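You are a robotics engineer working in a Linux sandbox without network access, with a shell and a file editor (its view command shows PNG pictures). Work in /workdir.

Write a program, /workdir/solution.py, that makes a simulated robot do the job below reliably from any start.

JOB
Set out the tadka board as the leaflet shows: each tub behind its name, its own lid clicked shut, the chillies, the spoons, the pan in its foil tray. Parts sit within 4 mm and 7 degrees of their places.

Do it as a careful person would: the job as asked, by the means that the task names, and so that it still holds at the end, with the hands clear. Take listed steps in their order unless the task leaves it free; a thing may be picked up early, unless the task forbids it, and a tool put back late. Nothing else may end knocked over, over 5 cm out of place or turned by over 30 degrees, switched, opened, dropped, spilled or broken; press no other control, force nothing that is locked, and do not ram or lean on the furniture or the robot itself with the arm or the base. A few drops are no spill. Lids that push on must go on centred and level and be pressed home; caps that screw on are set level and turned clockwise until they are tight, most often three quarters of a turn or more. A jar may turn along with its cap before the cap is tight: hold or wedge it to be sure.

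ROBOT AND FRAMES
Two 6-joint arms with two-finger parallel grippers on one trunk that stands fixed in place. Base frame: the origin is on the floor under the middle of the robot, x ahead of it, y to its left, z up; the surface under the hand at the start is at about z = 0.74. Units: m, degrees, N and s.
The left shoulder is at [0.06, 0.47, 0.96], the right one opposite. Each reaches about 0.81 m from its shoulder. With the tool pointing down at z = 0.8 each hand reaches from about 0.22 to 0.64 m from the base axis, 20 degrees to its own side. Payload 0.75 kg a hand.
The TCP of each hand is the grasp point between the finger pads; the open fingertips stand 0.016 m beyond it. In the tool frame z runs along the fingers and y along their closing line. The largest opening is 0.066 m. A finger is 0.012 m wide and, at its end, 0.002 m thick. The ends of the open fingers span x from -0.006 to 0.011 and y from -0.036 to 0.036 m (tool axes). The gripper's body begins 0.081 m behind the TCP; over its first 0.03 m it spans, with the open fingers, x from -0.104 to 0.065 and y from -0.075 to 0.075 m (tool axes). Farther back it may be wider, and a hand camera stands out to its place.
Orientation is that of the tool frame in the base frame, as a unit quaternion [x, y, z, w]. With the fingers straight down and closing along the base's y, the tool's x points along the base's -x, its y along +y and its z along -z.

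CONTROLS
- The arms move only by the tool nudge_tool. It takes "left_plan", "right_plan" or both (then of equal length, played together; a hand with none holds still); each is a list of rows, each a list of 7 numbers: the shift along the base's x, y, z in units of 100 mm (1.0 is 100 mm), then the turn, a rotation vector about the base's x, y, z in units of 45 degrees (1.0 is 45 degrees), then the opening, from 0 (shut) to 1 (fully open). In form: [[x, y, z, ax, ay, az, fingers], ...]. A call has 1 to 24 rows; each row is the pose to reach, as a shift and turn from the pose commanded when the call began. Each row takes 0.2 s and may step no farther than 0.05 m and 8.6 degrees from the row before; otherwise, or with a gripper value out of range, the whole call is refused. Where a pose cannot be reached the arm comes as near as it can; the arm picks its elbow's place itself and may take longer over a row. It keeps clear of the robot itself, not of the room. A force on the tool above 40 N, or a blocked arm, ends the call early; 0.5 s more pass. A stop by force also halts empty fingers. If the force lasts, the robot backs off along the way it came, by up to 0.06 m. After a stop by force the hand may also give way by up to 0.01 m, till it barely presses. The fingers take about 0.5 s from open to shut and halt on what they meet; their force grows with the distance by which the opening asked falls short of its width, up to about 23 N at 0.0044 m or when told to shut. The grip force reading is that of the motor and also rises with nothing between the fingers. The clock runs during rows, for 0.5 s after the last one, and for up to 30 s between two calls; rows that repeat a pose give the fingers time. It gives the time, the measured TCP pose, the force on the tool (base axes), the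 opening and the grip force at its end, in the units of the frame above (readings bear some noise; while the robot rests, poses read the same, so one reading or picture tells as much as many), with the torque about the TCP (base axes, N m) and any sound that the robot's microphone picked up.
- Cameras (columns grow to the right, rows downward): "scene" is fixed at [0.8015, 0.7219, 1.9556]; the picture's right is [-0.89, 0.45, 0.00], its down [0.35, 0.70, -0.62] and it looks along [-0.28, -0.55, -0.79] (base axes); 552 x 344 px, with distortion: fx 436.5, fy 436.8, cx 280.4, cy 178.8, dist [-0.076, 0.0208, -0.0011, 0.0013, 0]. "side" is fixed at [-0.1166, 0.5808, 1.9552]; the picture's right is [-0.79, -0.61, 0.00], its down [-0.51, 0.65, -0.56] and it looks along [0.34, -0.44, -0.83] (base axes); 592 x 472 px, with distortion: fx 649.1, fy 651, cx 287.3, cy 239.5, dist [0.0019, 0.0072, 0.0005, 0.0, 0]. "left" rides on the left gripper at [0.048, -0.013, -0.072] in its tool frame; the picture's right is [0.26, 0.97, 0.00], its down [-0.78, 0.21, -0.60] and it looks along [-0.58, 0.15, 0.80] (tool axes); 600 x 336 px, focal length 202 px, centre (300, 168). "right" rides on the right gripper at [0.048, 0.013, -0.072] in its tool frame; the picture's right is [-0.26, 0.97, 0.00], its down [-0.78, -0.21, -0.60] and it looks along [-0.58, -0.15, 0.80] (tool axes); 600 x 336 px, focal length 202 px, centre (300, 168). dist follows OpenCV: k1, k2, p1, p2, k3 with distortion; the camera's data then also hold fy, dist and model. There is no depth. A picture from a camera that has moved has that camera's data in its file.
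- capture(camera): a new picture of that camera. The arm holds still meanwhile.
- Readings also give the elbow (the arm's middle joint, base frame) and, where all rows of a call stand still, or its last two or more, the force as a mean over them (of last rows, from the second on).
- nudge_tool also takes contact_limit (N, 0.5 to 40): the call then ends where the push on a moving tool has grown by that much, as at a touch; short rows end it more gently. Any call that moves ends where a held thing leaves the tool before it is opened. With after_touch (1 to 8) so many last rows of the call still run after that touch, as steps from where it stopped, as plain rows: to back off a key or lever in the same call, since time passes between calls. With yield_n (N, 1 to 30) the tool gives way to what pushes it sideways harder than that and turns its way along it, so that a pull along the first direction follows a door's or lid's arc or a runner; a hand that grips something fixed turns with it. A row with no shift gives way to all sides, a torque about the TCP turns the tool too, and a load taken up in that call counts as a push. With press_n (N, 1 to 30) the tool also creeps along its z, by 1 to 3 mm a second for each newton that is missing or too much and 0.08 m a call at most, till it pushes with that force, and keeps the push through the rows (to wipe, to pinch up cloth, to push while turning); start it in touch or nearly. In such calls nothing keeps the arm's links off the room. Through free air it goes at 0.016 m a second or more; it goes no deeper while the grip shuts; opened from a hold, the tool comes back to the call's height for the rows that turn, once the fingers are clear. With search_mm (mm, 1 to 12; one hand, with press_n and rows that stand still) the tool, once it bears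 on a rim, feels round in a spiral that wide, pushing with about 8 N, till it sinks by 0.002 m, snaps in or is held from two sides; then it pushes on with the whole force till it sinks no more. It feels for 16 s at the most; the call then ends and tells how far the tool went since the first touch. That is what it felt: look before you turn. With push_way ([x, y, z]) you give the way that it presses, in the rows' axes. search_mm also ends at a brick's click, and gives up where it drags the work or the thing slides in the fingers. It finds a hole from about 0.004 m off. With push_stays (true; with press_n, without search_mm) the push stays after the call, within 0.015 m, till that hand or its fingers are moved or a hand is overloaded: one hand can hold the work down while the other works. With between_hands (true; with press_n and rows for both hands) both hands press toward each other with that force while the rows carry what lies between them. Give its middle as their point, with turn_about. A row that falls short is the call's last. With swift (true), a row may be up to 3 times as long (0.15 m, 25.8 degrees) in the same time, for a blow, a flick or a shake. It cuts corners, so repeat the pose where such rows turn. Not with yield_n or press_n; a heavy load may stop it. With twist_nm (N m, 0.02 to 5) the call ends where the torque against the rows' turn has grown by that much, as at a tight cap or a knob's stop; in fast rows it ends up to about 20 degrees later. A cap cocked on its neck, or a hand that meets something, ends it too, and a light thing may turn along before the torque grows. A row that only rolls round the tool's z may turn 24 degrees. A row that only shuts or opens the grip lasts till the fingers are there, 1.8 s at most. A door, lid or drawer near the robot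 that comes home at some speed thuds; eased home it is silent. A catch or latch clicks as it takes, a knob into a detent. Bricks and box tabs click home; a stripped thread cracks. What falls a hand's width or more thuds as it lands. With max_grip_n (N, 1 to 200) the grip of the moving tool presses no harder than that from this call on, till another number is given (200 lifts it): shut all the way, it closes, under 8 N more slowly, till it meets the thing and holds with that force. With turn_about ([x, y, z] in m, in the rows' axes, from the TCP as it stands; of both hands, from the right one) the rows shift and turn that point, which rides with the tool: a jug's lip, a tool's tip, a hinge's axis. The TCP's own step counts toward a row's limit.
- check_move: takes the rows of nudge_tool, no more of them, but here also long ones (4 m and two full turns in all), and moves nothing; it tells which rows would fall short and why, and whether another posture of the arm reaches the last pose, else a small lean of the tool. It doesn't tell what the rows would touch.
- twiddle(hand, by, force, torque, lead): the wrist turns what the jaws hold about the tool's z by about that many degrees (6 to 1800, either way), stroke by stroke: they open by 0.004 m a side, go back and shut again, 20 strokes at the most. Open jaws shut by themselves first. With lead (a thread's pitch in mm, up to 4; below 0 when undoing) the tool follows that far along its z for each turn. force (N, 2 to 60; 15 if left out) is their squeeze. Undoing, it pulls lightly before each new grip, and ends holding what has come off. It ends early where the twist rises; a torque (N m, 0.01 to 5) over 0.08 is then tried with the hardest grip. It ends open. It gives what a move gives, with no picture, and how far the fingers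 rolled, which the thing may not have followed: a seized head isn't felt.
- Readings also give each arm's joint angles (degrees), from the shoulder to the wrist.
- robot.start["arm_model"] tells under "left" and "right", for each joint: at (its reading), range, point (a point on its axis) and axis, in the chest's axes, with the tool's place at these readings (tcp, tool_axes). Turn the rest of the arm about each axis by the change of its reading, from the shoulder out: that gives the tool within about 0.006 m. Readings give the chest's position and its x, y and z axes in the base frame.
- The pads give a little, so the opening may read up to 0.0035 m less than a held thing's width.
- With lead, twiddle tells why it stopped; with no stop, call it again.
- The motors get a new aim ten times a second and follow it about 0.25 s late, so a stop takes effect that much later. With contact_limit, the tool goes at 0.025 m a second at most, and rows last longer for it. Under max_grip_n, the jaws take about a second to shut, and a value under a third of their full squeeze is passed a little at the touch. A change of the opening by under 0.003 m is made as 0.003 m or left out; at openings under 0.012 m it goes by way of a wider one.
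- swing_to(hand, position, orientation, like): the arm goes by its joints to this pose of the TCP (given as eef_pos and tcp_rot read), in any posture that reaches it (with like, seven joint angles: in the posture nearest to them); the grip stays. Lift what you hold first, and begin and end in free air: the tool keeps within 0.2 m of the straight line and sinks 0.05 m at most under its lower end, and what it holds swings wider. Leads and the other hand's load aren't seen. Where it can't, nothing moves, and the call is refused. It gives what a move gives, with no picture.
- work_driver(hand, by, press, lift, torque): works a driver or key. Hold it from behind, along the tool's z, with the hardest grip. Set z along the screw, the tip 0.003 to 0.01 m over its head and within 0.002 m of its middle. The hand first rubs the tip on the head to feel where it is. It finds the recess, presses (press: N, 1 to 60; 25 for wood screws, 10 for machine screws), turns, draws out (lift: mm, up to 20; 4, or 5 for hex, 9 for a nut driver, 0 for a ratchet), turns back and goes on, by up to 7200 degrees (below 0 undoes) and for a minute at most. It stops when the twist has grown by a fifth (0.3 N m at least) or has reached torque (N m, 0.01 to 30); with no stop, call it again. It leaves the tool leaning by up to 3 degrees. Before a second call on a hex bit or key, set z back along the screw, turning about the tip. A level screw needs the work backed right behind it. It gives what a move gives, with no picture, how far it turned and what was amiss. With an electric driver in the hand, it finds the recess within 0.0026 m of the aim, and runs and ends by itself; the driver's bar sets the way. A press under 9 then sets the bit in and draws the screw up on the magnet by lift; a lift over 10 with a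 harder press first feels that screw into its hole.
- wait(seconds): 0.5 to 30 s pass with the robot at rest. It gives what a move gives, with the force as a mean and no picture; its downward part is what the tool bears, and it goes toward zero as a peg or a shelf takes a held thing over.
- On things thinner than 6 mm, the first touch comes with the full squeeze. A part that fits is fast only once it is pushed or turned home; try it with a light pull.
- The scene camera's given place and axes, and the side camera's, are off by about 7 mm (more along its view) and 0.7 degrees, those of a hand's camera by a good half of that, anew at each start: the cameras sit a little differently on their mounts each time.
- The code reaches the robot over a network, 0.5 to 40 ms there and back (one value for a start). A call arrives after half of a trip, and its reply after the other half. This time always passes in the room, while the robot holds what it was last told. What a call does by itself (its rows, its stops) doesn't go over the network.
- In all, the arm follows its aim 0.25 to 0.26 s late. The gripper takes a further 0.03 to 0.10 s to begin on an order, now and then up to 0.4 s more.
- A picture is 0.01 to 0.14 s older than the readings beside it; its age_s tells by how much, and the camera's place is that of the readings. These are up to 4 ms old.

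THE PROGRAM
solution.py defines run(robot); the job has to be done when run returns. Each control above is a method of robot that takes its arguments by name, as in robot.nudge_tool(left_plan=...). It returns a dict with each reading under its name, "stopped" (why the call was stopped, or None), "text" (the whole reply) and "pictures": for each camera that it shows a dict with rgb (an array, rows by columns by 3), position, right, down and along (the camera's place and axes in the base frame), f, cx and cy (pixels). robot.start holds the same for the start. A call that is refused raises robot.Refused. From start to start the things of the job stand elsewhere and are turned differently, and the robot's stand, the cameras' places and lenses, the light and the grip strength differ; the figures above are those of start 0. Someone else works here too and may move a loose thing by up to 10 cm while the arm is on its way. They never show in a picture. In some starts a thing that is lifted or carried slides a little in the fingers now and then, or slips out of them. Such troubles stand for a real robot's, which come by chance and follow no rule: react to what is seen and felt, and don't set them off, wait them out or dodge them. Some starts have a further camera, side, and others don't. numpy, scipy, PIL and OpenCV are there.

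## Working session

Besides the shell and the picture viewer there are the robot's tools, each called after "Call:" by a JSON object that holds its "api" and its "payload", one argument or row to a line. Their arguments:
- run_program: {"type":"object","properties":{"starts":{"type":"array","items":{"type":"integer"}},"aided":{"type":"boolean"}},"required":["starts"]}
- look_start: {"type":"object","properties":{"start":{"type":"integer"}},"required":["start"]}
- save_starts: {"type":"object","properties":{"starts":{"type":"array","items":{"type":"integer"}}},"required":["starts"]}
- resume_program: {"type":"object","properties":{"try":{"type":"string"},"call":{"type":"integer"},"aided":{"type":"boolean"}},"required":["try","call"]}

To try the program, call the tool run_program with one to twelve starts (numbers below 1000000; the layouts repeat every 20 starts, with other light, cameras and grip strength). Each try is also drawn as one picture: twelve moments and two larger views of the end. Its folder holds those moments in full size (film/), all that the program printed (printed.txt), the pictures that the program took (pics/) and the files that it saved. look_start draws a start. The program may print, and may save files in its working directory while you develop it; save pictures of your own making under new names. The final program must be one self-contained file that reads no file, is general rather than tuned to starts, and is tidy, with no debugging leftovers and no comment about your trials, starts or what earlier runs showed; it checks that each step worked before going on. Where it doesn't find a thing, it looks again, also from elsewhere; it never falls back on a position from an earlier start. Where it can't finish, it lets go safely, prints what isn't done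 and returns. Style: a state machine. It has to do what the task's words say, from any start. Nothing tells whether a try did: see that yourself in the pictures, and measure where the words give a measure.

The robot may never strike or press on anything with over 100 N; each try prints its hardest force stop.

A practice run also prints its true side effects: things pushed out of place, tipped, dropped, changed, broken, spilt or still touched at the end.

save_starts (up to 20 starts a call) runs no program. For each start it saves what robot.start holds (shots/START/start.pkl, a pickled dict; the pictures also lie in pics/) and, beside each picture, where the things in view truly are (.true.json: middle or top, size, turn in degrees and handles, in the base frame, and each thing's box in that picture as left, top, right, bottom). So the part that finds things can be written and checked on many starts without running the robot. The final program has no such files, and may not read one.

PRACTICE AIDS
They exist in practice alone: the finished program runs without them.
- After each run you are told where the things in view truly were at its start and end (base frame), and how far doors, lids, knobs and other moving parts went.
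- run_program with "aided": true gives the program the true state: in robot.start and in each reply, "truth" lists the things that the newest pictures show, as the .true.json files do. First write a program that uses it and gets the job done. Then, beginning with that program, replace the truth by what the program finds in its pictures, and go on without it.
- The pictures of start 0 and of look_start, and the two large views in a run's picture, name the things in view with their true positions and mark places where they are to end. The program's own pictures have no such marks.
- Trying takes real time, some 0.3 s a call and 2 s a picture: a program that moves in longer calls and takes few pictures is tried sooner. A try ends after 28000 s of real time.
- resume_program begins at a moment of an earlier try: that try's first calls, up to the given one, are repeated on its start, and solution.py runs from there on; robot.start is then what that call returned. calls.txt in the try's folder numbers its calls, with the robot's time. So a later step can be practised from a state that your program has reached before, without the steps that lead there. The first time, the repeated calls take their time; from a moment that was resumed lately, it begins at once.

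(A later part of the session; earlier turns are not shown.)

Call:
{"api": "run_program", "payload": {
  "starts": [66,74,55,70,49,61,47,52],
  "aided": true
}}

```text
start 66: the program ran to its end; ended at 2804 s after 1660 calls; force stops 0; side effects: none; picture: runs/074_start66/film.png
truly, at the start (base frame, m): tadka board middle [0.569, -0.021, 0.771], turned 176.0 degrees; ghee tub middle [0.672, -0.231, 0.773], turned -33.0 degrees; hing tub middle [0.577, -0.245, 0.773], turned -90.0 degrees; cumin tub middle [0.657, -0.405, 0.773], turned -90.0 degrees; mustard tub middle [0.577, -0.325, 0.773], turned -90.0 degrees; garlic tub middle [0.577, -0.405, 0.773], turned -90.0 degrees; turmeric tub middle [0.656, -0.338, 0.773], turned -123.0 degrees; large ghee spoon middle [0.674, 0.265, 0.818], turned -90.0 degrees; medium cumin spoon middle [0.672, 0.369, 0.811], turned -90.0 degrees; small hing spoon middle [0.669, 0.317, 0.806], turned -90.0 degrees; foil drip tray middle [0.566, 0.373, 0.762], turned -90.0 degrees; black tadka pan middle [0.44, 0.329, 0.77], turned -82.0 degrees; whole chilli middle [0.499, 0.239, 0.755], turned -99.0 degrees; whole chilli middle [0.552, 0.238, 0.755], turned -90.0 degrees; whole chilli middle [0.604, 0.238, 0.755], turned -81.0 degrees; yellow lid middle [0.417, -0.325, 0.755], turned 90.0 degrees
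truly, at the end (base frame, m): tadka board middle [0.404, 0.006, 0.771], turned -85.0 degrees; ghee tub middle [0.5, -0.025, 0.776], turned -87.0 degrees; hing tub middle [0.507, -0.096, 0.776], turned -85.0 degrees; cumin tub middle [0.421, -0.031, 0.776], turned -84.0 degrees; mustard tub middle [0.425, -0.104, 0.776], turned -86.0 degrees; garlic tub middle [0.339, -0.039, 0.776], turned -87.0 degrees; turmeric tub middle [0.347, -0.111, 0.776], turned -84.0 degrees; large ghee spoon middle [0.515, 0.135, 0.833], turned -85.0 degrees; medium cumin spoon middle [0.516, 0.091, 0.827], turned -85.0 degrees; small hing spoon middle [0.518, 0.047, 0.821], turned -84.0 degrees; foil drip tray middle [0.338, 0.072, 0.766], turned -6.0 degrees; black tadka pan middle [0.291, 0.068, 0.778], turned -174.0 degrees; whole chilli middle [0.424, 0.186, 0.755], turned 77.0 degrees; whole chilli middle [0.446, 0.123, 0.774], turned 5.0 degrees; whole chilli middle [0.451, 0.085, 0.774], turned 7.0 degrees; yellow lid middle [0.5, -0.025, 0.797], turned -40.0 degrees
Setback on trying to choose the hand, the grasp and the way (left chilli): no grasp will do
Setback on trying to choose the hand, the grasp and the way (right chilli): no grasp will do
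Setback on trying to choose the hand, the grasp and the way (middle chilli): no grasp will do
Setback on trying to choose the hand, the grasp and the way (right chilli): no grasp will do
Setback on trying to choose the hand, the grasp and the way (left chilli): no grasp will do
Setback on trying to choose the hand, the grasp and the way (right chilli): no grasp will do
Setback on trying to choose the hand, the grasp and the way (left chilli): no grasp will do
Setback on trying to choose the hand, the grasp and the way (middle chilli): no grasp will do
Setback on trying to choose the hand, the grasp and the way (right chilli): no grasp will do
Setback on trying to choose the hand, the grasp and the way (left chilli): no grasp will do
Setback on trying to choose the hand, the grasp and the way (right chilli): no grasp will do
Setback on trying to choose the hand, the grasp and the way (left chilli): no grasp will do
Setback on trying to choose the hand, the grasp and the way (middle chilli): no grasp will do
Setback on trying to choose the hand, the grasp and the way (right chilli): no grasp will do
Setback on trying to choose the hand, the grasp and the way (left chilli): no grasp will do
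Setback on trying to choose the hand, the grasp and the way (middle chilli): no grasp will do
Setback on trying to choose the hand, the grasp and the way (right chilli): no grasp will do
Setback on trying to choose the hand, the grasp and the way (right chilli): no grasp will do
Setback on trying to choose the hand, the grasp and the way (right chilli): no grasp will do
Setback on trying to choose the hand, the grasp and the way (middle chilli): no grasp will do
Setback on trying to choose the hand, the grasp and the way (middle chilli): no grasp will do
Setback on trying to choose the hand, the grasp and the way (middle chilli): no grasp will do
Setback on trying to choose the hand, the grasp and the way (middle chilli): no grasp will do
Setback on trying to choose the hand, the grasp and the way (middle chilli): no grasp will do
Setback on trying to choose the hand, the grasp and the way (middle chilli): no grasp will do
Not done: middle chilli, right chilli

start 74: the program ran to its end; ended at 3290 s after 2169 calls; force stops 1, the hardest at 40 N; side effects: td drip broken; picture: runs/074_start74/film.png
truly, at the start (base frame, m): tadka board middle [0.441, 0.026, 0.771], turned -2.0 degrees; ghee tub middle [0.588, -0.182, 0.773], turned -163.0 degrees; hing tub middle [0.492, -0.179, 0.773], turned -87.0 degrees; cumin tub middle [0.579, -0.336, 0.773], turned -87.0 degrees; mustard tub middle [0.495, -0.259, 0.773], turned -87.0 degrees; garlic tub middle [0.499, -0.339, 0.773], turned -87.0 degrees; turmeric tub middle [0.575, -0.256, 0.773], turned -87.0 degrees; large ghee spoon middle [0.569, 0.282, 0.818], turned -84.0 degrees; medium cumin spoon middle [0.556, 0.385, 0.811], turned -84.0 degrees; small hing spoon middle [0.559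, 0.333, 0.806], turned -84.0 degrees; foil drip tray middle [0.451, 0.378, 0.762], turned -84.0 degrees; black tadka pan middle [0.33, 0.321, 0.77], turned -76.0 degrees; whole chilli middle [0.398, 0.238, 0.755], turned -93.0 degrees; whole chilli middle [0.45, 0.243, 0.755], turned -84.0 degrees; whole chilli middle [0.502, 0.248, 0.755], turned -75.0 degrees; yellow lid middle [0.328, -0.286, 0.755], turned 96.0 degrees
truly, at the end (base frame, m): tadka board middle [0.383, 0.009, 0.771], turned -90.0 degrees; ghee tub middle [0.476, -0.03, 0.776], turned -91.0 degrees; hing tub middle [0.476, -0.102, 0.776], turned -88.0 degrees; cumin tub middle [0.394, -0.03, 0.776], turned -87.0 degrees; mustard tub middle [0.396, -0.103, 0.776], turned -90.0 degrees; garlic tub middle [0.316, -0.031, 0.776], turned -91.0 degrees; turmeric tub middle [0.316, -0.103, 0.776], turned -89.0 degrees; large ghee spoon middle [0.526, 0.17, 0.743], turned -153.0 degrees; medium cumin spoon middle [0.502, 0.08, 0.826], turned -90.0 degrees; small hing spoon middle [0.498, 0.038, 0.821], turned -90.0 degrees; foil drip tray middle [0.322, 0.08, 0.767], turned -123.0 degrees; black tadka pan middle [0.225, 0.301, 0.761], turned -113.0 degrees; whole chilli middle [0.44, 0.1, 0.777], turned -16.0 degrees; whole chilli middle [0.44, 0.14, 0.777], turned -4.0 degrees; whole chilli middle [0.315, 0.185, 0.745], turned 112.0 degrees; yellow lid middle [0.476, -0.03, 0.797], turned -130.0 degrees
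ch
Setback on trying to come to a safe stand after a setback (foil tray): out of reach
Setback on trying to come to a safe stand after a setback (foil tray): out of reach
Setback on trying to come to a safe stand after a setback (foil tray): out of reach
Setback on trying to come to a safe stand after a setback (foil tray): out of reach
Setback on trying to come to a safe stand after a setback (foil tray): out of reach
Setback on trying to come to a safe stand after a setback (foil tray): out of reach
Setback on trying to come to a safe stand after a setback (foil tray): out of reach
Setback on trying to come to a safe stand after a setback (foil tray): out of reach
Setback on trying to come to a safe stand after a setback (foil tray): out of reach
Setback on trying to come to a safe stand after a setback (foil tray): out of reach
Setback on trying to come to a safe stand after a setback (foil tray): out of reach
Setback on trying to come to a safe stand after a setback (foil tray): out of reach
Setback on trying to come to a safe stand after a setback (foil tray): out of reach
Setback on trying to come to a safe stand after a setback (foil tray): out of reach
Setback on trying to come to a safe stand after a setback (foil tray): out of reach
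Setback on trying to come to a safe stand after a setback (foil tray): out of reach
Setback on trying to come to a safe stand after a setback (foil tray): out of reach
Setback on trying to come to a safe stand after a setback (foil tray): out of reach
Setback on trying to come to a safe stand after a setback (foil tray): out of reach
Setback on trying to come to a safe stand after a setback (foil tray): out of reach
Setback on trying to come to a safe stand after a setback (foil tray): out of reach
Setback on trying to come to a safe stand after a setback (foil tray): out of reach
Setback on trying to come to a safe stand after a setback (foil tray): out of reach
Setback on trying to come to a safe stand after a setback (foil tray): out of reach
Setback on trying to come to a safe stand after a setback (foil tray): out of reach
Setback on trying to come to a safe stand after a setback (foil tray): out of reach
Setback on trying to come to a safe stand after a setback (foil tray): out of reach
Setback on trying to come to a safe stand after a setback (foil tray): out of reach
Setback on trying to take the hands away and report (foil tray): out of reach
Not done: middle chilli, right chilli, large spoon, foil tray, pan

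start 55: the program ran to its end; ended at 2225 s after 1321 calls; force stops 2, the hardest at 45 N; side effects: none; picture: runs/074_start55/film.png
truly, at the start (base frame, m): tadka board middle [0.509, 0.029, 0.771], turned -86.0 degrees; ghee tub middle [0.568, -0.183, 0.773], turned 162.0 degrees; hing tub middle [0.482, -0.184, 0.773], turned 76.0 degrees; cumin tub middle [0.557, -0.355, 0.773], turned -90.0 degrees; mustard tub middle [0.483, -0.262, 0.773], turned 36.0 degrees; garlic tub middle [0.477, -0.355, 0.773], turned -90.0 degrees; turmeric tub middle [0.557, -0.275, 0.773], turned -90.0 degrees; large ghee spoon middle [0.694, 0.278, 0.743], turned -78.0 degrees; medium cumin spoon middle [0.571, 0.388, 0.811], turned -92.0 degrees; small hing spoon middle [0.567, 0.336, 0.806], turned -92.0 degrees; foil drip tray middle [0.466, 0.396, 0.762], turned -92.0 degrees; black tadka pan middle [0.338, 0.355, 0.77], turned -84.0 degrees; whole chilli middle [0.395, 0.263, 0.755], turned -101.0 degrees; whole chilli middle [0.447, 0.261, 0.755], turned -92.0 degrees; whole chilli middle [0.5, 0.259, 0.755], turned -83.0 degrees; yellow lid middle [0.317, -0.275, 0.755], turned 90.0 degrees
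truly, at the end (base frame, m): tadka board middle [0.427, 0.006, 0.771], turned -89.0 degrees; ghee tub middle [0.521, -0.033, 0.776], turned -81.0 degrees; hing tub middle [0.521, -0.103, 0.776], turned -89.0 degrees; cumin tub middle [0.44, -0.034, 0.776], turned -89.0 degrees; mustard tub middle [0.44, -0.104, 0.776], turned -90.0 degrees; garlic tub middle [0.358, -0.033, 0.776], turned -90.0 degrees; turmeric tub middle [0.361, -0.105, 0.776], turned -88.0 degrees; large ghee spoon middle [0.715, 0.254, 0.743], turned -64.0 degrees; medium cumin spoon middle [0.672, 0.264, 0.829], turned -111.0 degrees; small hing spoon middle [0.651, 0.216, 0.839], turned -111.0 degrees; foil drip tray middle [0.603, 0.305, 0.773], turned -118.0 degrees; black tadka pan middle [0.506, 0.356, 0.777], turned -111.0 degrees; whole chilli middle [0.48, 0.04, 0.774], turned -1.0 degrees; whole chilli middle [0.479, 0.08, 0.774], turned 2.0 degrees; whole chilli middle [0.476, 0.118, 0.774], turned 3.0 degrees; yellow lid middle [0.521, -0.033, 0.797], turned -88.0 degrees
hoose the hand, the grasp and the way (large spoon): no grasp will do
Setback on trying to choose the hand, the grasp and the way (medium spoon): no grasp will do
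Setback on trying to choose the hand, the grasp and the way (large spoon): no grasp will do
Setback on trying to choose the hand, the grasp and the way (small spoon): no grasp will do
Setback on trying to choose the hand, the grasp and the way (large spoon): no grasp will do
Setback on trying to choose the hand, the grasp and the way (small spoon): no grasp will do
Setback on trying to choose the hand, the grasp and the way (large spoon): no grasp will do
Setback on trying to choose the hand, the grasp and the way (small spoon): no grasp will do
Setback on trying to choose the hand, the grasp and the way (large spoon): no grasp will do
Setback on trying to choose the hand, the grasp and the way (small spoon): no grasp will do
Setback on trying to take the part (foil tray): the fingers missed it
Setback on trying to look for a part that is not where it was thought to be (foil tray): stopped in row 12 (right hand): the arm was blocked; the commanded pose is now the measured one
Setback on trying to look for a part that is not where it was thought to be (foil tray): stopped in row 11 (right hand): the arm was blocked; the commanded pose is now the measured one
Setback on trying to come to a safe stand after a setback (foil tray): stopped in row 3 (right hand): the arm was blocked; the commanded pose is now the measured one
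Setback on trying to look for a part that is not where it was thought to be (foil tray): stopped in row 11 (right hand): the arm was blocked; the commanded pose is now the measured one
Setback on trying to come to a safe stand after a setback (foil tray): stopped in row 4 (right hand): the arm was blocked; the commanded pose is now the measured one
Setback on trying to choose the hand, the grasp and the way (left chilli): no grasp will do
Setback on trying to choose the hand, the grasp and the way (left chilli): no grasp will do
Setback on trying to choose the hand, the grasp and the way (left chilli): no grasp will do
Setback on trying to choose the hand, the grasp and the way (left chilli): no grasp will do
Setback on trying to choose the hand, the grasp and the way (left chilli): no grasp will do
Setback on trying to choose the hand, the grasp and the way (left chilli): no grasp will do
Not done: left chilli, right chilli, medium spoon, small spoon, large spoon, foil tray, pan

start 70: the program ran to its end; ended at 1159 s after 842 calls; force stops 0; side effects: none; picture: runs/074_start70/film.png
truly, at the start (base frame, m): tadka board middle [0.585, -0.076, 0.771], turned -94.0 degrees; ghee tub middle [0.654, -0.299, 0.773], turned -89.0 degrees; hing tub middle [0.574, -0.3, 0.773], turned -89.0 degrees; cumin tub middle [0.655, -0.459, 0.773], turned -89.0 degrees; mustard tub middle [0.556, -0.369, 0.773], turned 102.0 degrees; garlic tub middle [0.575, -0.46, 0.773], turned -89.0 degrees; turmeric tub middle [0.655, -0.379, 0.773], turned -89.0 degrees; large ghee spoon middle [0.679, 0.189, 0.818], turned -87.0 degrees; medium cumin spoon middle [0.67, 0.292, 0.811], turned -87.0 degrees; small hing spoon middle [0.671, 0.24, 0.806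], turned -87.0 degrees; foil drip tray middle [0.565, 0.291, 0.762], turned -87.0 degrees; black tadka pan middle [0.441, 0.239, 0.77], turned -79.0 degrees; whole chilli middle [0.506, 0.152, 0.755], turned -96.0 degrees; whole chilli middle [0.558, 0.155, 0.755], turned -87.0 degrees; whole chilli middle [0.61, 0.158, 0.755], turned -78.0 degrees; yellow lid middle [0.415, -0.381, 0.755], turned 91.0 degrees
truly, at the end (base frame, m): tadka board middle [0.43, -0.05, 0.771], turned -90.0 degrees; ghee tub middle [0.521, -0.089, 0.776], turned -94.0 degrees; hing tub middle [0.522, -0.161, 0.776], turned -90.0 degrees; cumin tub middle [0.442, -0.089, 0.776], turned -90.0 degrees; mustard tub middle [0.441, -0.16, 0.776], turned -93.0 degrees; garlic tub middle [0.363, -0.087, 0.776], turned -92.0 degrees; turmeric tub middle [0.363, -0.159, 0.776], turned -89.0 degrees; large ghee spoon middle [0.553, 0.068, 0.833], turned -90.0 degrees; medium cumin spoon middle [0.55, 0.022, 0.827], turned -91.0 degrees; small hing spoon middle [0.548, -0.019, 0.821], turned -90.0 degrees; foil drip tray middle [0.37, 0.022, 0.765], turned 168.0 degrees; black tadka pan middle [0.321, 0.023, 0.777], turned -180.0 degrees; whole chilli middle [0.485, 0.062, 0.774], turned 0.0 degrees; whole chilli middle [0.483, 0.024, 0.774], turned 0.0 degrees; whole chilli middle [0.485, -0.017, 0.774], turned 2.0 degrees; yellow lid middle [0.521, -0.089, 0.797], turned -49.0 degrees
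The tadka board is set out.

start 49: the program ran to its end; ended at 1643 s after 1013 calls; force stops 0; side effects: none; picture: runs/074_start49/film.png
truly, at the start (base frame, m): tadka board middle [0.51, -0.031, 0.771], turned -88.0 degrees; ghee tub middle [0.607, -0.245, 0.773], turned -90.0 degrees; hing tub middle [0.527, -0.245, 0.773], turned -90.0 degrees; cumin tub middle [0.607, -0.405, 0.773], turned -90.0 degrees; mustard tub middle [0.527, -0.325, 0.773], turned -90.0 degrees; garlic tub middle [0.527, -0.405, 0.773], turned -90.0 degrees; turmeric tub middle [0.592, -0.314, 0.773], turned -94.0 degrees; large ghee spoon middle [0.622, 0.218, 0.818], turned -94.0 degrees; medium cumin spoon middle [0.625, 0.322, 0.811], turned -94.0 degrees; small hing spoon middle [0.62, 0.271, 0.806], turned -94.0 degrees; foil drip tray middle [0.52, 0.333, 0.762], turned -94.0 degrees; black tadka pan middle [0.391, 0.296, 0.77], turned -86.0 degrees; whole chilli middle [0.446, 0.202, 0.755], turned -103.0 degrees; whole chilli middle [0.498, 0.199, 0.755], turned -94.0 degrees; whole chilli middle [0.555, 0.19, 0.755], turned 117.0 degrees; yellow lid middle [0.367, -0.325, 0.755], turned 90.0 degrees
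truly, at the end (base frame, m): tadka board middle [0.422, -0.015, 0.771], turned -89.0 degrees; ghee tub middle [0.514, -0.05, 0.776], turned -90.0 degrees; hing tub middle [0.517, -0.123, 0.776], turned -92.0 degrees; cumin tub middle [0.436, -0.051, 0.776], turned -88.0 degrees; mustard tub middle [0.437, -0.123, 0.776], turned -90.0 degrees; garlic tub middle [0.356, -0.054, 0.776], turned -91.0 degrees; turmeric tub middle [0.357, -0.126, 0.776], turned -88.0 degrees; large ghee spoon middle [0.543, 0.107, 0.833], turned -89.0 degrees; medium cumin spoon middle [0.541, 0.059, 0.826], turned -89.0 degrees; small hing spoon middle [0.539, 0.018, 0.821], turned -90.0 degrees; foil drip tray middle [0.361, 0.056, 0.766], turned 125.0 degrees; black tadka pan middle [0.313, 0.054, 0.777], turned -179.0 degrees; whole chilli middle [0.473, 0.019, 0.774], turned 1.0 degrees; whole chilli middle [0.473, 0.058, 0.774], turned 3.0 degrees; whole chilli middle [0.474, 0.1, 0.774], turned 0.0 degrees; yellow lid middle [0.514, -0.05, 0.797], turned -44.0 degrees
Setback on trying to take the part (green lid): the fingers missed it
Setback on trying to bring it over its place (left chilli): there is no clear way
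Setback on trying to choose the hand, the grasp and the way (middle chilli): no grasp will do
Setback on trying to choose the hand, the grasp and the way (middle chilli): no grasp will do
Setback on trying to choose the hand, the grasp and the way (middle chilli): no grasp will do
Setback on trying to choose the hand, the grasp and the way (middle chilli): no grasp will do
Setback on trying to choose the hand, the grasp and the way (middle chilli): no grasp will do
Setback on trying to choose the hand, the grasp and the way (middle chilli): no grasp will do
Setback on trying to choose the hand, the grasp and the way (middle chilli): no grasp will do
Setback on trying to choose the hand, the grasp and the way (middle chilli): no grasp will do
Setback on trying to choose the hand, the grasp and the way (left chilli): no grasp will do
Setback on trying to choose the hand, the grasp and the way (left chilli): no grasp will do
Setback on trying to choose the hand, the grasp and the way (left chilli): no grasp will do
Setback on trying to choose the hand, the grasp and the way (left chilli): no grasp will do
Setback on trying to choose the hand, the grasp and the way (left chilli): no grasp will do
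Setback on trying to choose the hand, the grasp and the way (left chilli): no grasp will do
Setback on trying to take the part (medium spoon): the fingers missed it
Not done: left chilli, middle chilli

start 61: the program ran to its end; ended at 1288 s after 981 calls; force stops 0; side effects: none; picture: runs/074_start61/film.png
truly, at the start (base frame, m): tadka board middle [0.483, 0.029, 0.771], turned -87.0 degrees; ghee tub middle [0.607, -0.195, 0.773], turned -90.0 degrees; hing tub middle [0.527, -0.195, 0.773], turned -90.0 degrees; cumin tub middle [0.607, -0.355, 0.773], turned -90.0 degrees; mustard tub middle [0.527, -0.275, 0.773], turned -90.0 degrees; garlic tub middle [0.539, -0.364, 0.773], turned 158.0 degrees; turmeric tub middle [0.596, -0.288, 0.773], turned 118.0 degrees; large ghee spoon middle [0.609, 0.313, 0.818], turned -92.0 degrees; medium cumin spoon middle [0.61, 0.417, 0.811], turned -92.0 degrees; small hing spoon middle [0.606, 0.365, 0.806], turned -92.0 degrees; foil drip tray middle [0.505, 0.426, 0.762], turned -92.0 degrees; black tadka pan middle [0.377, 0.386, 0.77], turned -84.0 degrees; whole chilli middle [0.433, 0.294, 0.755], turned -101.0 degrees; whole chilli middle [0.485, 0.291, 0.755], turned -92.0 degrees; whole chilli middle [0.538, 0.289, 0.755], turned -83.0 degrees; yellow lid middle [0.367, -0.275, 0.755], turned 90.0 degrees
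truly, at the end (base frame, m): tadka board middle [0.404, 0.007, 0.771], turned -90.0 degrees; ghee tub middle [0.498, -0.029, 0.776], turned -90.0 degrees; hing tub middle [0.497, -0.101, 0.776], turned -89.0 degrees; cumin tub middle [0.418, -0.03, 0.776], turned -89.0 degrees; mustard tub middle [0.416, -0.101, 0.776], turned -101.0 degrees; garlic tub middle [0.337, -0.031, 0.776], turned -91.0 degrees; turmeric tub middle [0.337, -0.104, 0.776], turned -86.0 degrees; large ghee spoon middle [0.525, 0.131, 0.833], turned -89.0 degrees; medium cumin spoon middle [0.523, 0.08, 0.826], turned -90.0 degrees; small hing spoon middle [0.521, 0.039, 0.821], turned -90.0 degrees; foil drip tray middle [0.344, 0.078, 0.765], turned -102.0 degrees; black tadka pan middle [0.295, 0.078, 0.777], turned -179.0 degrees; whole chilli middle [0.457, 0.04, 0.774], turned 1.0 degrees; whole chilli middle [0.457, 0.081, 0.774], turned 0.0 degrees; whole chilli middle [0.455, 0.121, 0.774], turned 0.0 degrees; yellow lid middle [0.498, -0.029, 0.797], turned -44.0 degrees
Setback on trying to lower it into its place and let go (black lid): it does not go in
Setback on trying to bring it over its place (medium spoon): stopped in row 6 (left hand): the held thing left the tool; the commanded pose is now the measured one
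The tadka board is set out.

start 47: the program ran to its end; ended at 1261 s after 823 calls; force stops 0; side effects: none; picture: runs/074_start47/film.png
truly, at the start (base frame, m): tadka board middle [0.439, 0.025, 0.771], turned -89.0 degrees; ghee tub middle [0.557, -0.203, 0.773], turned -93.0 degrees; hing tub middle [0.469, -0.184, 0.773], turned -69.0 degrees; cumin tub middle [0.548, -0.363, 0.773], turned -93.0 degrees; mustard tub middle [0.473, -0.279, 0.773], turned -93.0 degrees; garlic tub middle [0.469, -0.359, 0.773], turned -93.0 degrees; turmeric tub middle [0.553, -0.283, 0.773], turned -93.0 degrees; large ghee spoon middle [0.556, 0.291, 0.818], turned -88.0 degrees; medium cumin spoon middle [0.55, 0.395, 0.811], turned -88.0 degrees; small hing spoon middle [0.549, 0.343, 0.806], turned -88.0 degrees; foil drip tray middle [0.445, 0.396, 0.762], turned -88.0 degrees; black tadka pan middle [0.32, 0.347, 0.77], turned -80.0 degrees; whole chilli middle [0.382, 0.259, 0.755], turned -97.0 degrees; whole chilli middle [0.434, 0.26, 0.755], turned -88.0 degrees; whole chilli middle [0.487, 0.262, 0.755], turned -79.0 degrees; yellow lid middle [0.313, -0.27, 0.755], turned 87.0 degrees
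truly, at the end (base frame, m): tadka board middle [0.414, 0.043, 0.771], turned -85.0 degrees; ghee tub middle [0.509, 0.014, 0.776], turned -83.0 degrees; hing tub middle [0.516, -0.057, 0.776], turned -84.0 degrees; cumin tub middle [0.43, 0.007, 0.776], turned -84.0 degrees; mustard tub middle [0.435, -0.064, 0.776], turned -85.0 degrees; garlic tub middle [0.349, 0.001, 0.776], turned -87.0 degrees; turmeric tub middle [0.357, -0.071, 0.776], turned -84.0 degrees; large ghee spoon middle [0.661, 0.252, 0.743], turned -96.0 degrees; medium cumin spoon middle [0.526, 0.125, 0.827], turned -85.0 degrees; small hing spoon middle [0.527, 0.087, 0.821], turned -85.0 degrees; foil drip tray middle [0.344, 0.109, 0.765], turned 106.0 degrees; black tadka pan middle [0.3, 0.104, 0.777], turned -175.0 degrees; whole chilli middle [0.464, 0.081, 0.774], turned 7.0 degrees; whole chilli middle [0.461, 0.12, 0.774], turned 5.0 degrees; whole chilli middle [0.457, 0.16, 0.774], turned 6.0 degrees; yellow lid middle [0.509, 0.014, 0.797], turned -42.0 degrees
Setback on trying to choose the hand, the grasp and the way (black lid): no grasp will do
Setback on trying to bring it over its place (medium spoon): stopped in row 6 (left hand): the held thing left the tool; the commanded pose is now the measured one
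Setback on trying to choose the hand, the grasp and the way (large spoon): no grasp will do
Setback on trying to choose the hand, the grasp and the way (large spoon): no grasp will do
Setback on trying to choose the hand, the grasp and the way (large spoon): no grasp will do
Setback on trying to choose the hand, the grasp and the way (large spoon): no grasp will do
Setback on trying to choose the hand, the grasp and the way (large spoon): no grasp will do
Setback on trying to choose the hand, the grasp and the way (large spoon): no grasp will do
Setback on trying to choose the hand, the grasp and the way (large spoon): no grasp will do
Setback on trying to choose the hand, the grasp and the way (large spoon): no grasp will do
Setback on trying to choose the hand, the grasp and the way (large spoon): no grasp will do
Not done: large spoon

start 52: the program ran to its end; ended at 1783 s after 1140 calls; force stops 0; side effects: none; picture: runs/074_start52/film.png
truly, at the start (base frame, m): tadka board middle [0.529, 0.029, 0.771], turned -94.0 degrees; ghee tub middle [0.668, -0.198, 0.773], turned -90.0 degrees; hing tub middle [0.588, -0.198, 0.773], turned -90.0 degrees; cumin tub middle [0.654, -0.344, 0.773], turned -86.0 degrees; mustard tub middle [0.597, -0.271, 0.773], turned -52.0 degrees; garlic tub middle [0.574, -0.363, 0.773], turned 16.0 degrees; turmeric tub middle [0.667, -0.278, 0.773], turned -90.0 degrees; large ghee spoon middle [0.654, 0.281, 0.818], turned -90.0 degrees; medium cumin spoon middle [0.651, 0.385, 0.811], turned -90.0 degrees; small hing spoon middle [0.649, 0.333, 0.806], turned -90.0 degrees; foil drip tray middle [0.545, 0.388, 0.762], turned -90.0 degrees; black tadka pan middle [0.419, 0.343, 0.77], turned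 -82.0 degrees; whole chilli middle [0.479, 0.253, 0.755], turned -99.0 degrees; whole chilli middle [0.532, 0.253, 0.755], turned -90.0 degrees; whole chilli middle [0.584, 0.253, 0.755], turned -81.0 degrees; yellow lid middle [0.427, -0.277, 0.755], turned 90.0 degrees
truly, at the end (base frame, m): tadka board middle [0.457, 0.003, 0.771], turned -91.0 degrees; ghee tub middle [0.548, -0.036, 0.776], turned -90.0 degrees; hing tub middle [0.55, -0.107, 0.776], turned -90.0 degrees; cumin tub middle [0.47, -0.035, 0.776], turned -89.0 degrees; mustard tub middle [0.468, -0.108, 0.776], turned -91.0 degrees; garlic tub middle [0.39, -0.033, 0.776], turned -91.0 degrees; turmeric tub middle [0.389, -0.105, 0.776], turned -86.0 degrees; large ghee spoon middle [0.581, 0.121, 0.833], turned -91.0 degrees; medium cumin spoon middle [0.577, 0.074, 0.826], turned -91.0 degrees; small hing spoon middle [0.574, 0.032, 0.821], turned -91.0 degrees; foil drip tray middle [0.396, 0.076, 0.765], turned 124.0 degrees; black tadka pan middle [0.35, 0.076, 0.777], turned 180.0 degrees; whole chilli middle [0.518, 0.081, 0.777], turned -9.0 degrees; whole chilli middle [0.51, 0.115, 0.774], turned -1.0 degrees; whole chilli middle [0.504, 0.071, 0.776], turned -4.0 degrees; yellow lid middle [0.548, -0.036, 0.797], turned -47.0 degrees
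Setback on trying to take the part (left chilli): the fingers did not get round it
Setback on trying to choose the hand, the grasp and the way (middle chilli): no grasp will do
Setback on trying to take the part (left chilli): the fingers did not get round it
Setback on trying to choose the hand, the grasp and the way (right chilli): no grasp will do
Setback on trying to choose the hand, the grasp and the way (left chilli): no grasp will do
Setback on trying to choose the hand, the grasp and the way (right chilli): no grasp will do
Setback on trying to choose the hand, the grasp and the way (left chilli): no grasp will do
Setback on trying to choose the hand, the grasp and the way (right chilli): no grasp will do
Setback on trying to choose the hand, the grasp and the way (left chilli): no grasp will do
Setback on trying to choose the hand, the grasp and the way (right chilli): no grasp will do
Setback on trying to take the part (left chilli): the fingers did not get round it
Setback on trying to choose the hand, the grasp and the way (right chilli): no grasp will do
Setback on trying to look for a part that is not where it was thought to be (right chilli): stopped in row 13 (right hand): the arm was blocked; the commanded pose is now the measured one
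Setback on trying to look for a part that is not where it was thought to be (right chilli): stopped in row 12 (right hand): the arm was blocked; the commanded pose is now the measured one
Setback on trying to look for a part that is not where it was thought to be (right chilli): stopped in row 12 (right hand): the arm was blocked; the commanded pose is now the measured one
Not done: left chilli, middle chilli, right chilli
```

```bash
cd /workdir
for s in 66 74 55 70 49 61 47 52; do tail -1 runs/074_start$s/log.txt; done | xargs; cat > dev/part.sh <<'E'
#!/bin/bash
# part.sh RUN pattern : log blocks of states whose header matches the pattern
awk -v p="$2" '/^[A-Z]/{on=($0~p)} on' /workdir/runs/$1*/log.txt | grep -v "left the tool\|^CARRY\|^SET_DOWN\|^CHECK\|^APPROACH" | sed -E 's/(ok|FAIL) ([0-9.]+\/[0-9]+ ){4,}/\1 ... /; s/ +/ /g; s/ board [0-9.]+\/[0-9]+//' | cut -c1-${3:-170}
E
chmod +x dev/part.sh; dev/part.sh 074_start49 chilli | head -60
```

```text
real 3089s real 3812s real 2409s real 1361s real 1804s real 1527s real 1447s real 1899s
PLAN left chilli #404 t572
 left head -38->-155 lean 20 off 0mm 0d cpu 0.3
 refit left chilli p89 ok 0.98/54 change r[ 0. -0. 0.3] s[-0.5 -0.9 0. ] 
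GRASP left chilli #407 t579
 held p90 0.78/37 r[-14.6 0.1 -39.9] s[ 4.2 1.2 -1.3] w 18.6 
 w 18.6 g 4.9
 !! Setback there is no clear way
RECOVER left chilli #412 t586
 held p91 0.86/37 r[ 0. -0.6 -0.1] s[-0.4 0. 0.6] w 18.6 
 held p92 0.87/38 r[-0.1 -1.2 -0.3] s[-0.5 0.2 1.1] w 18.6 
 lower [0. 0.] -> 1.7 r[-0. -0. 0.1] s[0. 0.4 0.2] [-3.8, 1.9, 1.1]
 refit left chilli p93 ok 0.81/53 change r[-0. -0. 0.7] s[-1.4 0.7 0.4] 
PLAN left chilli #424 t595
 left head 6->-155 lean 20 off 0mm 0d cpu 0.4
 refit left chilli p94 ok 0.89/54 change r[0. 0. 0.9] s[ 0.6 0.6 -0.3] 
GRASP left chilli #426 t598
 held p95 0.81/32 r[ -8.2 0.3 -22.5] s[-1.7 0.2 0.5] w 17.9 
 w 17.9 g 6.0
 held p96 0.91/32 r[ 1.3 -1.1 3.3] s[0.1 0. 0.4] w 17.9 
 held p97 0.90/30 r[0.7 0.7 2.1] s[-1.4 0.1 1.5] w 17.9 
 lower [0. 0.] -> 1.3 r[0.1 0.4 0. ] s[-1.5 0.9 -0.2] [-0.3, 2.0, 7.8]
 refit left chilli p98 ok ... change r[ 6.9 0.7 -4.3] s[0.7 3.3 3. ] miss r[-0.5 6.9 -4.3] s[-3.3 0.8 3. ] 
PLAN left chilli #449 t627
 left head -4->1 lean 11 off 0mm 0d cpu 0.4
 refit left chilli p99 FAIL ... change r[0. 0. 0.] s[0. 0. 0.] miss r[-0.5 6.9 -4.3] s[-3.3 0.8 3. ] 
 LOST left chilli
FIND left chilli #452 t635
 refit left chilli p102 ok ... change r[-0. 0. -4.] s[ 1.1 2.3 -0.6] miss r[-0. -0. -4.] s[-2.2 1.1 -0.6] 
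 search left chilli [473. 104. 767.] tilt 0
 missing [] cpu 2
PLAN middle chilli #458 t645
 left head -93->1 lean 10 off 0mm 0d cpu 0.5
 refit middle chilli p103 ok 0.96/53 change r[ 0. -0. 0.] s[-0. -0.4 -0.3] 
GRASP middle chilli #460 t649
 held p104 0.88/32 r[0.6 0. 3.2] s[-1. -0.4 0.2] w 18.2 
 w 18.2 g 4.6
 held p105 0.83/30 r[-0.1 2.6 -0.5] s[-0.3 0. 0.9] w 18.2 
 held p106 0.81/32 r[ 0. 0.5 -0.1] s[-0.5 -0.2 1.4] w 18.2 
 lower [0. 0.] -> 2.4 r[ 0. 0. -0.1] s[-0.3 -0.2 0.9] [-0.2, 0.2, 1.6]
 refit middle chilli p107 FAIL ... change r[0. 0. 0.] s[0. 0. 0.] miss r[ 0. 0. -0.] s[-0. -0. 0.] 
 LOST middle chilli
FIND middle chilli #479 t672
 refit middle chilli p110 ok ... change r[-0. -0. 2.4] s[-0.4 -2.2 -0.9] miss r[ 0. -0. 2.4] s[ 2.2 -0.5 -0.9] 
 search middle chilli [472. 60. 767.] tilt 0
 missing [] cpu 2
PLAN right chilli #485 t680
 left head -101->1 lean 30 off 0mm 0d cpu 0.4
 refit right chilli p111 ok 0.93/43 change r[ 0. -0. -2.] s[ 0.3 -0.9 -0.6] 
GRASP right chilli #487 t684
 held p112 0.68/22 r[1.7 0. 2.9] s[-0.9 0.3 0.4] w 18.2 
 w 18.2 g 4.3
 held p113 0.76/21 r[-0.4 1.4 -0.7] s[ 0.4 -0.1 0.1] w 18.2 
 held p114 0.81/21 r[-0.4 1.3 -0.7] s[ 0.5 0. -0. ] w 18.2 
 lower [0. 0.] -> 0.8 r[ 0.2 0.2 -0.1] s[-0.3 0.3 -0.7] [0.5, 0.0, 1.2]
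 refit right chilli p115 ok ... change r[-0. 0. 1.] s[-1.7 -0.8 -0.3] miss r[-0. -0. 1.] s[ 0.8 -1.8 -0.3] 
PLAN middle chilli #501 t708
 left head 4->1 lean 10 off 0mm 0d cpu 0.3
 refit middle chilli p116 ok ... change r[-0. 0. -0.8] s[-0.5 0.9 -0.2] miss r[-0. -0. 1.6] s[ 1.3 -0.9 -1.1] 
 refit middle chilli p117 ok ... change r[11.7 0.3 -0.4] s[ 1.8 1.8 -3.9] miss r[ 0.1 11.7 1.2] s[-0.5 0.9 -5.1] 
PLAN middle chilli #505 t712
```

```bash
cd /workdir/dev; sed -i 's/a.sounds=\[\]/a.clicked=False/' util.py; cat > /tmp/t.py <<'E'
import sys; sys.path.insert(0,'/workdir/dev')
from util import *
ims=[]
for run,ns in (('074_start49',(98,99,107,116,117)),('074_start66',()),):
  R,L,F=rec(run)
  for n in ns:
    v=vw(run,n); ch=Chilli('c',GROOVES[0 if 'left' in v.r['part'] else 1]); pl=v.r['board']@ch.goal
    im,pr=closeup(v,pl[:3,3],.11,300,gamma=.6); o=ch.shape(apply(inverse(pl),v.eye)).placed(pl)
    im2=im.copy()
    for p in pr(o.points): cv2.circle(im2,tuple(np.rint(p).astype(int).tolist()),1,(0,255,0),-1)
    text(im,str(n)); ims+=[np.vstack([im,im2])]
sheet('p',ims,5)
E
python3 /tmp/t.py; grep -n "PAINTS\s*=" -A8 ../src/20_vision.py; grep -n "^class Paint" -A22 ../src/20_vision.py
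```

```text
17:PAINTS = {"yellow": Paint((0.0, 0.7, -0.7), (37, 60), (0.45, 1.0)),
18-          "green": Paint((-0.7, 0.7, 0.0), (85, 185), (0.18, 1.0)),
19-          "red": Paint((0.7, -0.7, 0.0), (-20, 13), (0.4, 1.0)),
20-          "blue": Paint((-0.7, 0.0, 0.7), (200, 265), (0.2, 1.0)),
21-          "black": Paint((-0.3, -0.4, -0.3), saturation=(0.0, 0.22)),
22-          "white": Paint((0.0, 0.4, 0.6), saturation=(0.0, 0.14)),
23-          "maroon": Paint((0.2, -0.6, -0.2), (-30, 12), (0.15, 0.8))}
24-RISES, FALLS, EITHER = 1.0, -1.0, 0.0
25-
7:class Paint:
8-    """The mix of colour channels that rises into a thing, its hues, its saturations and a clear step."""
9-    channel: tuple = (0.0, 0.6, 0.4)
10-    hue: tuple = (-180, 180)
11-    saturation: tuple = (0.0, 1.0)
12-    contrast: float = 0.12
13-
14-
15-PLAIN = Paint()
16-PALE = Paint(saturation=(0.0, 0.2), contrast=0.04)
17-PAINTS = {"yellow": Paint((0.0, 0.7, -0.7), (37, 60), (0.45, 1.0)),
18-          "green": Paint((-0.7, 0.7, 0.0), (85, 185), (0.18, 1.0)),
19-          "red": Paint((0.7, -0.7, 0.0), (-20, 13), (0.4, 1.0)),
20-          "blue": Paint((-0.7, 0.0, 0.7), (200, 265), (0.2, 1.0)),
21-          "black": Paint((-0.3, -0.4, -0.3), saturation=(0.0, 0.22)),
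22-          "white": Paint((0.0, 0.4, 0.6), saturation=(0.0, 0.14)),
23-          "maroon": Paint((0.2, -0.6, -0.2), (-30, 12), (0.15, 0.8))}
24-RISES, FALLS, EITHER = 1.0, -1.0, 0.0
25-
26-
27-class Outline:
28-    """Sample points of edges, each with its direction, its inner side and how the channel steps there."""
29-
```

View /workdir/view/p.png

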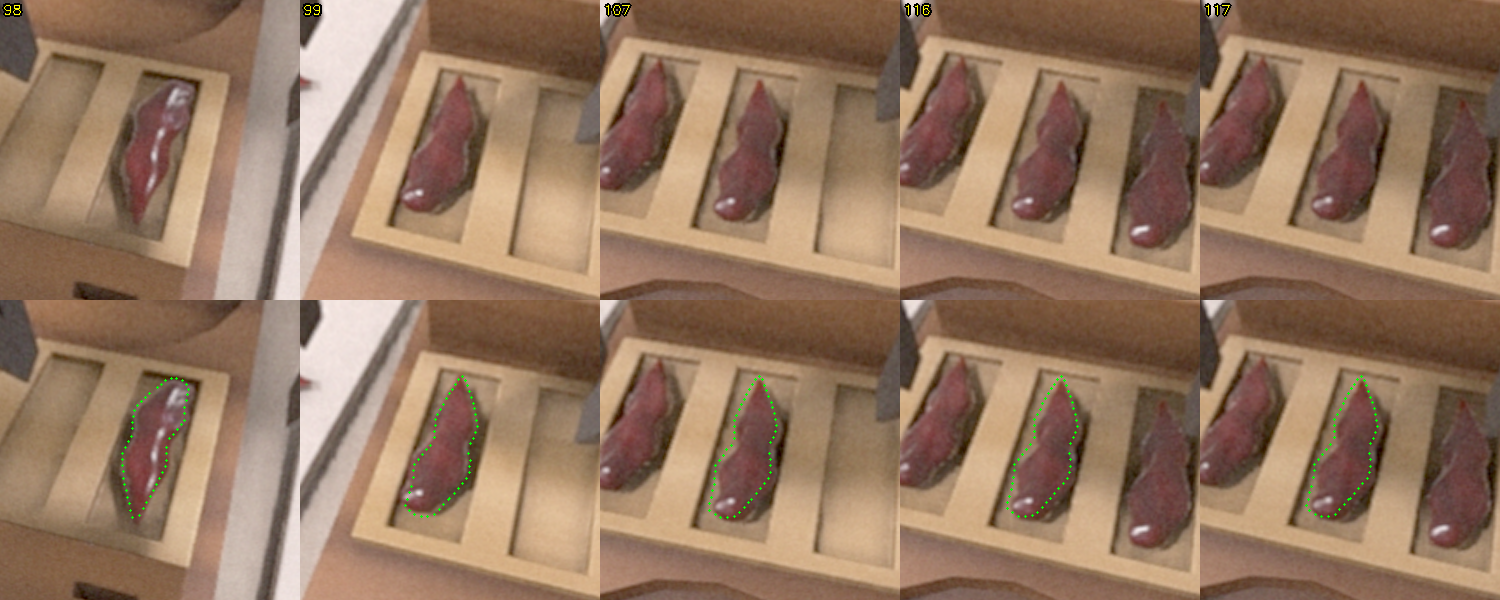

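```bash
cd /workdir/dev; sed -n '/^def find_edges/,/^def sweep/p' ../src/20_vision.py | head -150; grep -n "def vw" -A3 util.py | cut -c200-400
```

```text
def find_edges(view, outline, reach):
    """For each edge point, how far across its edge the picture's edge lies (nan if there is none)."""
    pixels, across = view.normals(outline)
    steps = np.arange(-math.ceil(reach) - 2, math.ceil(reach) + 2.1, 0.5)
    places = pixels[:, None] + steps[:, None] * across[:, None]
    colours = view.sample(view.smooth, places)
    rises, levels = colours[:, 2:] - colours[:, :-2], 0.5 * (colours[:, 2:] + colours[:, :-2]) + 14
    response = (rises / levels) @ outline.paint.channel * view.shows(places[:, 1:-1])
    signs = np.where(outline.step[:, None] == EITHER, np.sign(response), outline.step[:, None])
    response, steps = response * signs, steps[1:-1]
    here = response[:, 2:-2]
    score = np.tanh(0.6 * here / outline.paint.contrast) * np.exp(-0.5 * (steps[2:-2] / (0.7 * reach)) ** 2)
    score *= (here >= response[:, 3:-1]) & (here > response[:, 1:-3]) & (here > 0.3 * outline.paint.contrast)

    # The edge's exact place is taken from the plain slope: the relative one leans to the darker side.
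    rows, best = np.arange(len(outline)), score.argmax(1) + 2
    weights = signs[rows, best, None] * outline.paint.channel / levels[rows, best]
    window = np.einsum("nkc,nc->nk", rises[rows[:, None], best[:, None] + np.arange(-2, 3)], weights)
    top = window[:, 1:4].argmax(1) + 1
    before, here, after = (window[rows, top + k] for k in (-1, 0, 1))
    offset = np.clip(0.25 * (before - after) / np.minimum(before - 2 * here + after, -1e-6), -0.4, 0.4)
    return np.where(score.max(1) > 0, steps[best + top - 2] + offset, np.nan), across


def edge_jacobian(view, points, across, centre):
    """How a twist about the centre moves the points' images along the given directions."""
    local = (points - view.eye) @ view.camera[:3, :3]
    slant = -(across * local[:, :2]).sum(1) / local[:, 2]
    gradient = (np.c_[across, slant] * view.focal / local[:, 2:]) @ view.camera[:3, :3].T
    return np.c_[np.cross(points - centre, gradient), gradient]


@dataclass
class Fit:
    """A fitted pose, how many edge points were in sight and matched, and the spread of its twist."""
    place: np.ndarray
    centre: np.ndarray
    seen: int = 0
    matched: int = 0
    painted: float = 0.0
    covariance: np.ndarray = field(default_factory=lambda: np.eye(6))

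    @property
    def share(self):
        return self.matched / max(1, self.seen)

    @property
    def merit(self):
        return self.matched * self.share


def spread(turn, shift):
    """A covariance of a twist from its standard deviations."""
    return np.diag(np.r_[np.broadcast_to(turn, 3), np.broadcast_to(shift, 3)] ** 2 + 1e-14)


def spread_along(axes, degrees, millimetres):
    """The same, from deviations about and along these axes."""
    turn = np.kron(np.eye(2), axes)
    return turn @ spread(np.array(degrees) * DEG, np.array(millimetres) * MM) @ turn.T


def fit_outline(views, shape, guess, prior, centre=None, search=0, solids=(), tries=1):
    """Fits a thing's pose; shape(eye) is its outline in its own frame. Searches in the first view."""
    centre = guess[:3, 3] if centre is None else centre
    information = np.linalg.inv(prior)

    def in_sight(view, place):
        outline = shape(apply(inverse(place), view.eye)).placed(place)
        return outline[view.sees(outline.points, solids)]

    def refine(twist, reaches):
        for reach in reaches:
            offsets, jacobians, colours = [], [], []
            for view in views:
                outline = in_sight(view, twisted(guess, twist, centre))
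                offset, across = find_edges(view, outline, reach)
                offsets.append(offset)
                jacobians.append(edge_jacobian(view, outline.points, across, centre + twist[3:]))
                colours.append(view.painted(outline.paint, view.project(outline.points) + 2.5 * across))
            offsets = np.concatenate(offsets)
            seen, found = len(offsets), np.isfinite(offsets)
            if seen < 8:
                return Fit(guess, centre)
            offsets, jacobian = offsets[found], np.vstack(jacobians)[found]
            step, scale = np.zeros(6), max(0.4, reach / 4)
            for _ in range(4):
                weighted = jacobian.T / (1 + ((offsets - jacobian @ step) / scale) ** 2) / (4 * scale ** 2)
                normal = weighted @ jacobian + information
                step = np.linalg.solve(normal, weighted @ offsets - information @ twist)
            twist = twist + step
        leeway = np.maximum(0.9, 0.7 * MM * np.linalg.norm(jacobian[:, 3:], axis=1))
        matched = int((np.abs(offsets - jacobian @ step) < leeway).sum())
        return Fit(twisted(guess, twist, centre), centre + twist[3:], seen, matched,
                   np.concatenate(colours).mean(), np.linalg.inv(normal))

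    outline = in_sight(views[0], guess)
    if search == 0 or len(outline) < 8:
        return refine(np.zeros(6), (4, 3, 2.5, 2))
    points = np.repeat(outline.thinned(20).points, 2, 0)
    directions = np.tile(np.eye(2), (len(points) // 2, 1))
    jacobian = edge_jacobian(views[0], points, directions, centre)
    gain = np.linalg.solve(jacobian.T @ jacobian / 25 + information, jacobian.T @ directions / 25)
    reaches = (7, 5, 4, 3, 2, 2) if search > 12 else (4, 3, 2.5, 2, 2)
    fits = [refine(gain @ shift, reaches) for shift in best_shifts(views[0], outline, search, tries)]
    return max(fits, key=lambda fit: fit.merit)


def sweep(view, slopes, outline, origins, yaws):


er_fingers(v,v.tool,r['width']); return v
```

```bash
cd /workdir/dev; cat > b_chilli.py <<'E'
from util import *
import lib
rng=np.random.default_rng(0); cases=[]
for s in (66,74,55,70,49,61,47,52):
    run=f'074_start{s}'; R,L,F=rec(run); k=0
    for n,r in enumerate(R,1):
        if 'camera' in r and r['part'] and 'chilli' in r['part'] and r['held'] is None and r['width']>.06:
            T=[truth_pose(t) for t in L[r['call']][2].get('truth') or [] if 'chilli' in t['name'] and t['tilt']<4]
            T=[t for t in T if norm(t[:3,3]-apply(r['tool'],FINGERTIP))<.075]
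            if T and k<14:
                k+=1; v=vw(run,n)
                for t in T: cases.append((v,t,t[2,3]>.76))
print(len(cases),sum(c[2] for c in cases))
for ch,con in (((.2,-.6,-.2),.12),((.7,-.7,0),.12),((.5,-.9,.4),.1),((.5,-.8,.1),.12),((.55,-.85,.15),.08),((.4,-.8,0),.12)):
    c=Chilli('c',0); c.paint=Paint(ch,(-30,12),(.15,.8),con); out=[]
    for v,t,b in cases:
        g=twisted(t,np.r_[0,0,rng.normal()*3*DEG,rng.normal(size=2)*1.5*MM,0],t[:3,3]); lee=c.leeway.copy()
        if b: lee[5,5]=(.6*MM)**2
        f=fit_thing(c,g,[v],[],20,lee); d=twist_between(np.eye(4),inverse(t)@f.place)
        out.append((b,f.share,c.accepts(f),f.painted,d[2]/DEG,*d[3:]/MM))
    o=np.array(out)
    for b in (0,1):
        x=o[o[:,0]==b]; print(ch,'board' if b else 'mat  ','share',np.percentile(x[:,1],[5,50]).round(2),'acc %.2f'%x[:,2].mean(),'paint',np.percentile(x[:,3],[5,50]).round(2),'med',np.median(x[:,4:],0).round(1),'p90',np.percentile(abs(x[:,4:]-np.median(x[:,4:],0)),90,0).round(1))
E
python3 b_chilli.py
```

```text
129 82
(0.2, -0.6, -0.2) mat   share [0.85 0.93] acc 1.00 paint [0.88 0.98] med [-0.3 -1.1  0.7 -0.3] p90 [1.1 3.7 5.4 0.9]
(0.2, -0.6, -0.2) board share [0.41 0.57] acc 0.44 paint [0.45 0.83] med [-0.2 -0.6  0.2 -0.1] p90 [6.  5.6 4.3 0.3]
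(0.7, -0.7, 0) mat   share [0.81 0.91] acc 1.00 paint [0.88 0.98] med [-0.3 -0.4  0.8 -0.6] p90 [1.1 3.3 5.4 1. ]
(0.7, -0.7, 0) board share [0.44 0.66] acc 0.67 paint [0.63 0.87] med [-0.2 -0.7  0.8 -0.2] p90 [2.2 6.1 4.1 0.2]
(0.5, -0.9, 0.4) mat   share [0.77 0.9 ] acc 0.98 paint [0.87 0.98] med [-0.3 -0.7  0.7 -0.6] p90 [1.1 3.5 5.4 1. ]
(0.5, -0.9, 0.4) board share [0.55 0.76] acc 0.91 paint [0.77 0.87] med [-0.7 -0.4  1.7 -0.1] p90 [1.6 6.4 4.9 0.2]
(0.5, -0.8, 0.1) mat   share [0.85 0.93] acc 1.00 paint [0.88 0.98] med [-0.2 -0.9  0.7 -0.4] p90 [1.2 3.3 5.4 0.9]
(0.5, -0.8, 0.1) board share [0.45 0.64] acc 0.57 paint [0.55 0.85] med [-0.3 -1.1  1.6 -0.1] p90 [5.2 5.8 5.  0.3]
(0.55, -0.85, 0.15) mat   share [0.86 0.93] acc 1.00 paint [0.88 0.98] med [-0.3 -0.8  0.7 -0.5] p90 [1.1 3.5 5.5 0.9]
(0.55, -0.85, 0.15) board share [0.49 0.69] acc 0.68 paint [0.61 0.85] med [-0.3 -0.8  1.6 -0.1] p90 [4.7 5.8 5.1 0.3]
(0.4, -0.8, 0) mat   share [0.85 0.93] acc 1.00 paint [0.89 0.98] med [-0.3 -1.   0.7 -0.3] p90 [1.2 3.5 5.4 1. ]
(0.4, -0.8, 0) board share [0.47 0.6 ] acc 0.51 paint [0.55 0.85] med [-0.3 -1.   1.6 -0.1] p90 [5.5 6.  5.2 0.3]
```

```bash
cd /workdir/dev; sed -i 's/^for ch,con in .*/for ch,con in (((.5,-.9,.4),.06),((.3,-1,.7),.1),((.3,-1,.7),.06),((.1,-1,.9),.08),((.4,-1.05,.75),.08),((.4,-1,.6),.04)):/' b_chilli.py; python3 b_chilli.py | cut -c1-130
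```

```text
129 82
(0.5, -0.9, 0.4) mat   share [0.81 0.91] acc 1.00 paint [0.87 0.98] med [-0.3 -0.6  0.8 -0.6] p90 [1.3 3.4 5.4 1.1]
(0.5, -0.9, 0.4) board share [0.61 0.79] acc 0.94 paint [0.71 0.87] med [-0.6 -0.4  1.6 -0.1] p90 [1.6 6.2 4.8 0.2]
(0.3, -1, 0.7) mat   share [0.26 0.72] acc 0.62 paint [0.83 0.98] med [-0.4 -0.6  0.7 -0.4] p90 [1.4 3.4 5.3 0.8]
(0.3, -1, 0.7) board share [0.55 0.75] acc 0.89 paint [0.76 0.87] med [-0.3 -0.3  1.3 -0. ] p90 [1.7 6.1 4.3 0.2]
(0.3, -1, 0.7) mat   share [0.58 0.85] acc 0.94 paint [0.88 0.98] med [-0.2 -0.7  0.8 -0.6] p90 [1.4 3.5 5.4 0.9]
(0.3, -1, 0.7) board share [0.59 0.77] acc 0.91 paint [0.76 0.87] med [-0.2 -0.1  1.3 -0. ] p90 [1.7 6.3 4.6 0.2]
(0.1, -1, 0.9) mat   share [0.   0.15] acc 0.00 paint [0.49 0.76] med [ 0.4 -0.1  0.2  0. ] p90 [6.  3.1 4.6 0.5]
(0.1, -1, 0.9) board share [0.55 0.69] acc 0.87 paint [0.66 0.85] med [-0.1  0.7  1.   0. ] p90 [2.6 6.7 4.  0.1]
(0.4, -1.05, 0.75) mat   share [0.08 0.5 ] acc 0.34 paint [0.63 0.91] med [ 0.1  0.2  0.3 -0.4] p90 [3.1 4.  4.7 1.3]
(0.4, -1.05, 0.75) board share [0.55 0.73] acc 0.89 paint [0.65 0.86] med [-0.8  0.2  1.1 -0. ] p90 [2.3 6.6 4.2 0.2]
(0.4, -1, 0.6) mat   share [0.75 0.92] acc 1.00 paint [0.88 0.98] med [-0.2 -0.6  0.7 -0.6] p90 [1.3 3.3 5.4 1. ]
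(0.4, -1, 0.6) board share [0.62 0.77] acc 0.96 paint [0.74 0.87] med [-0.6 -0.5  1.5 -0.1] p90 [1.6 6.1 4.2 0.2]
```

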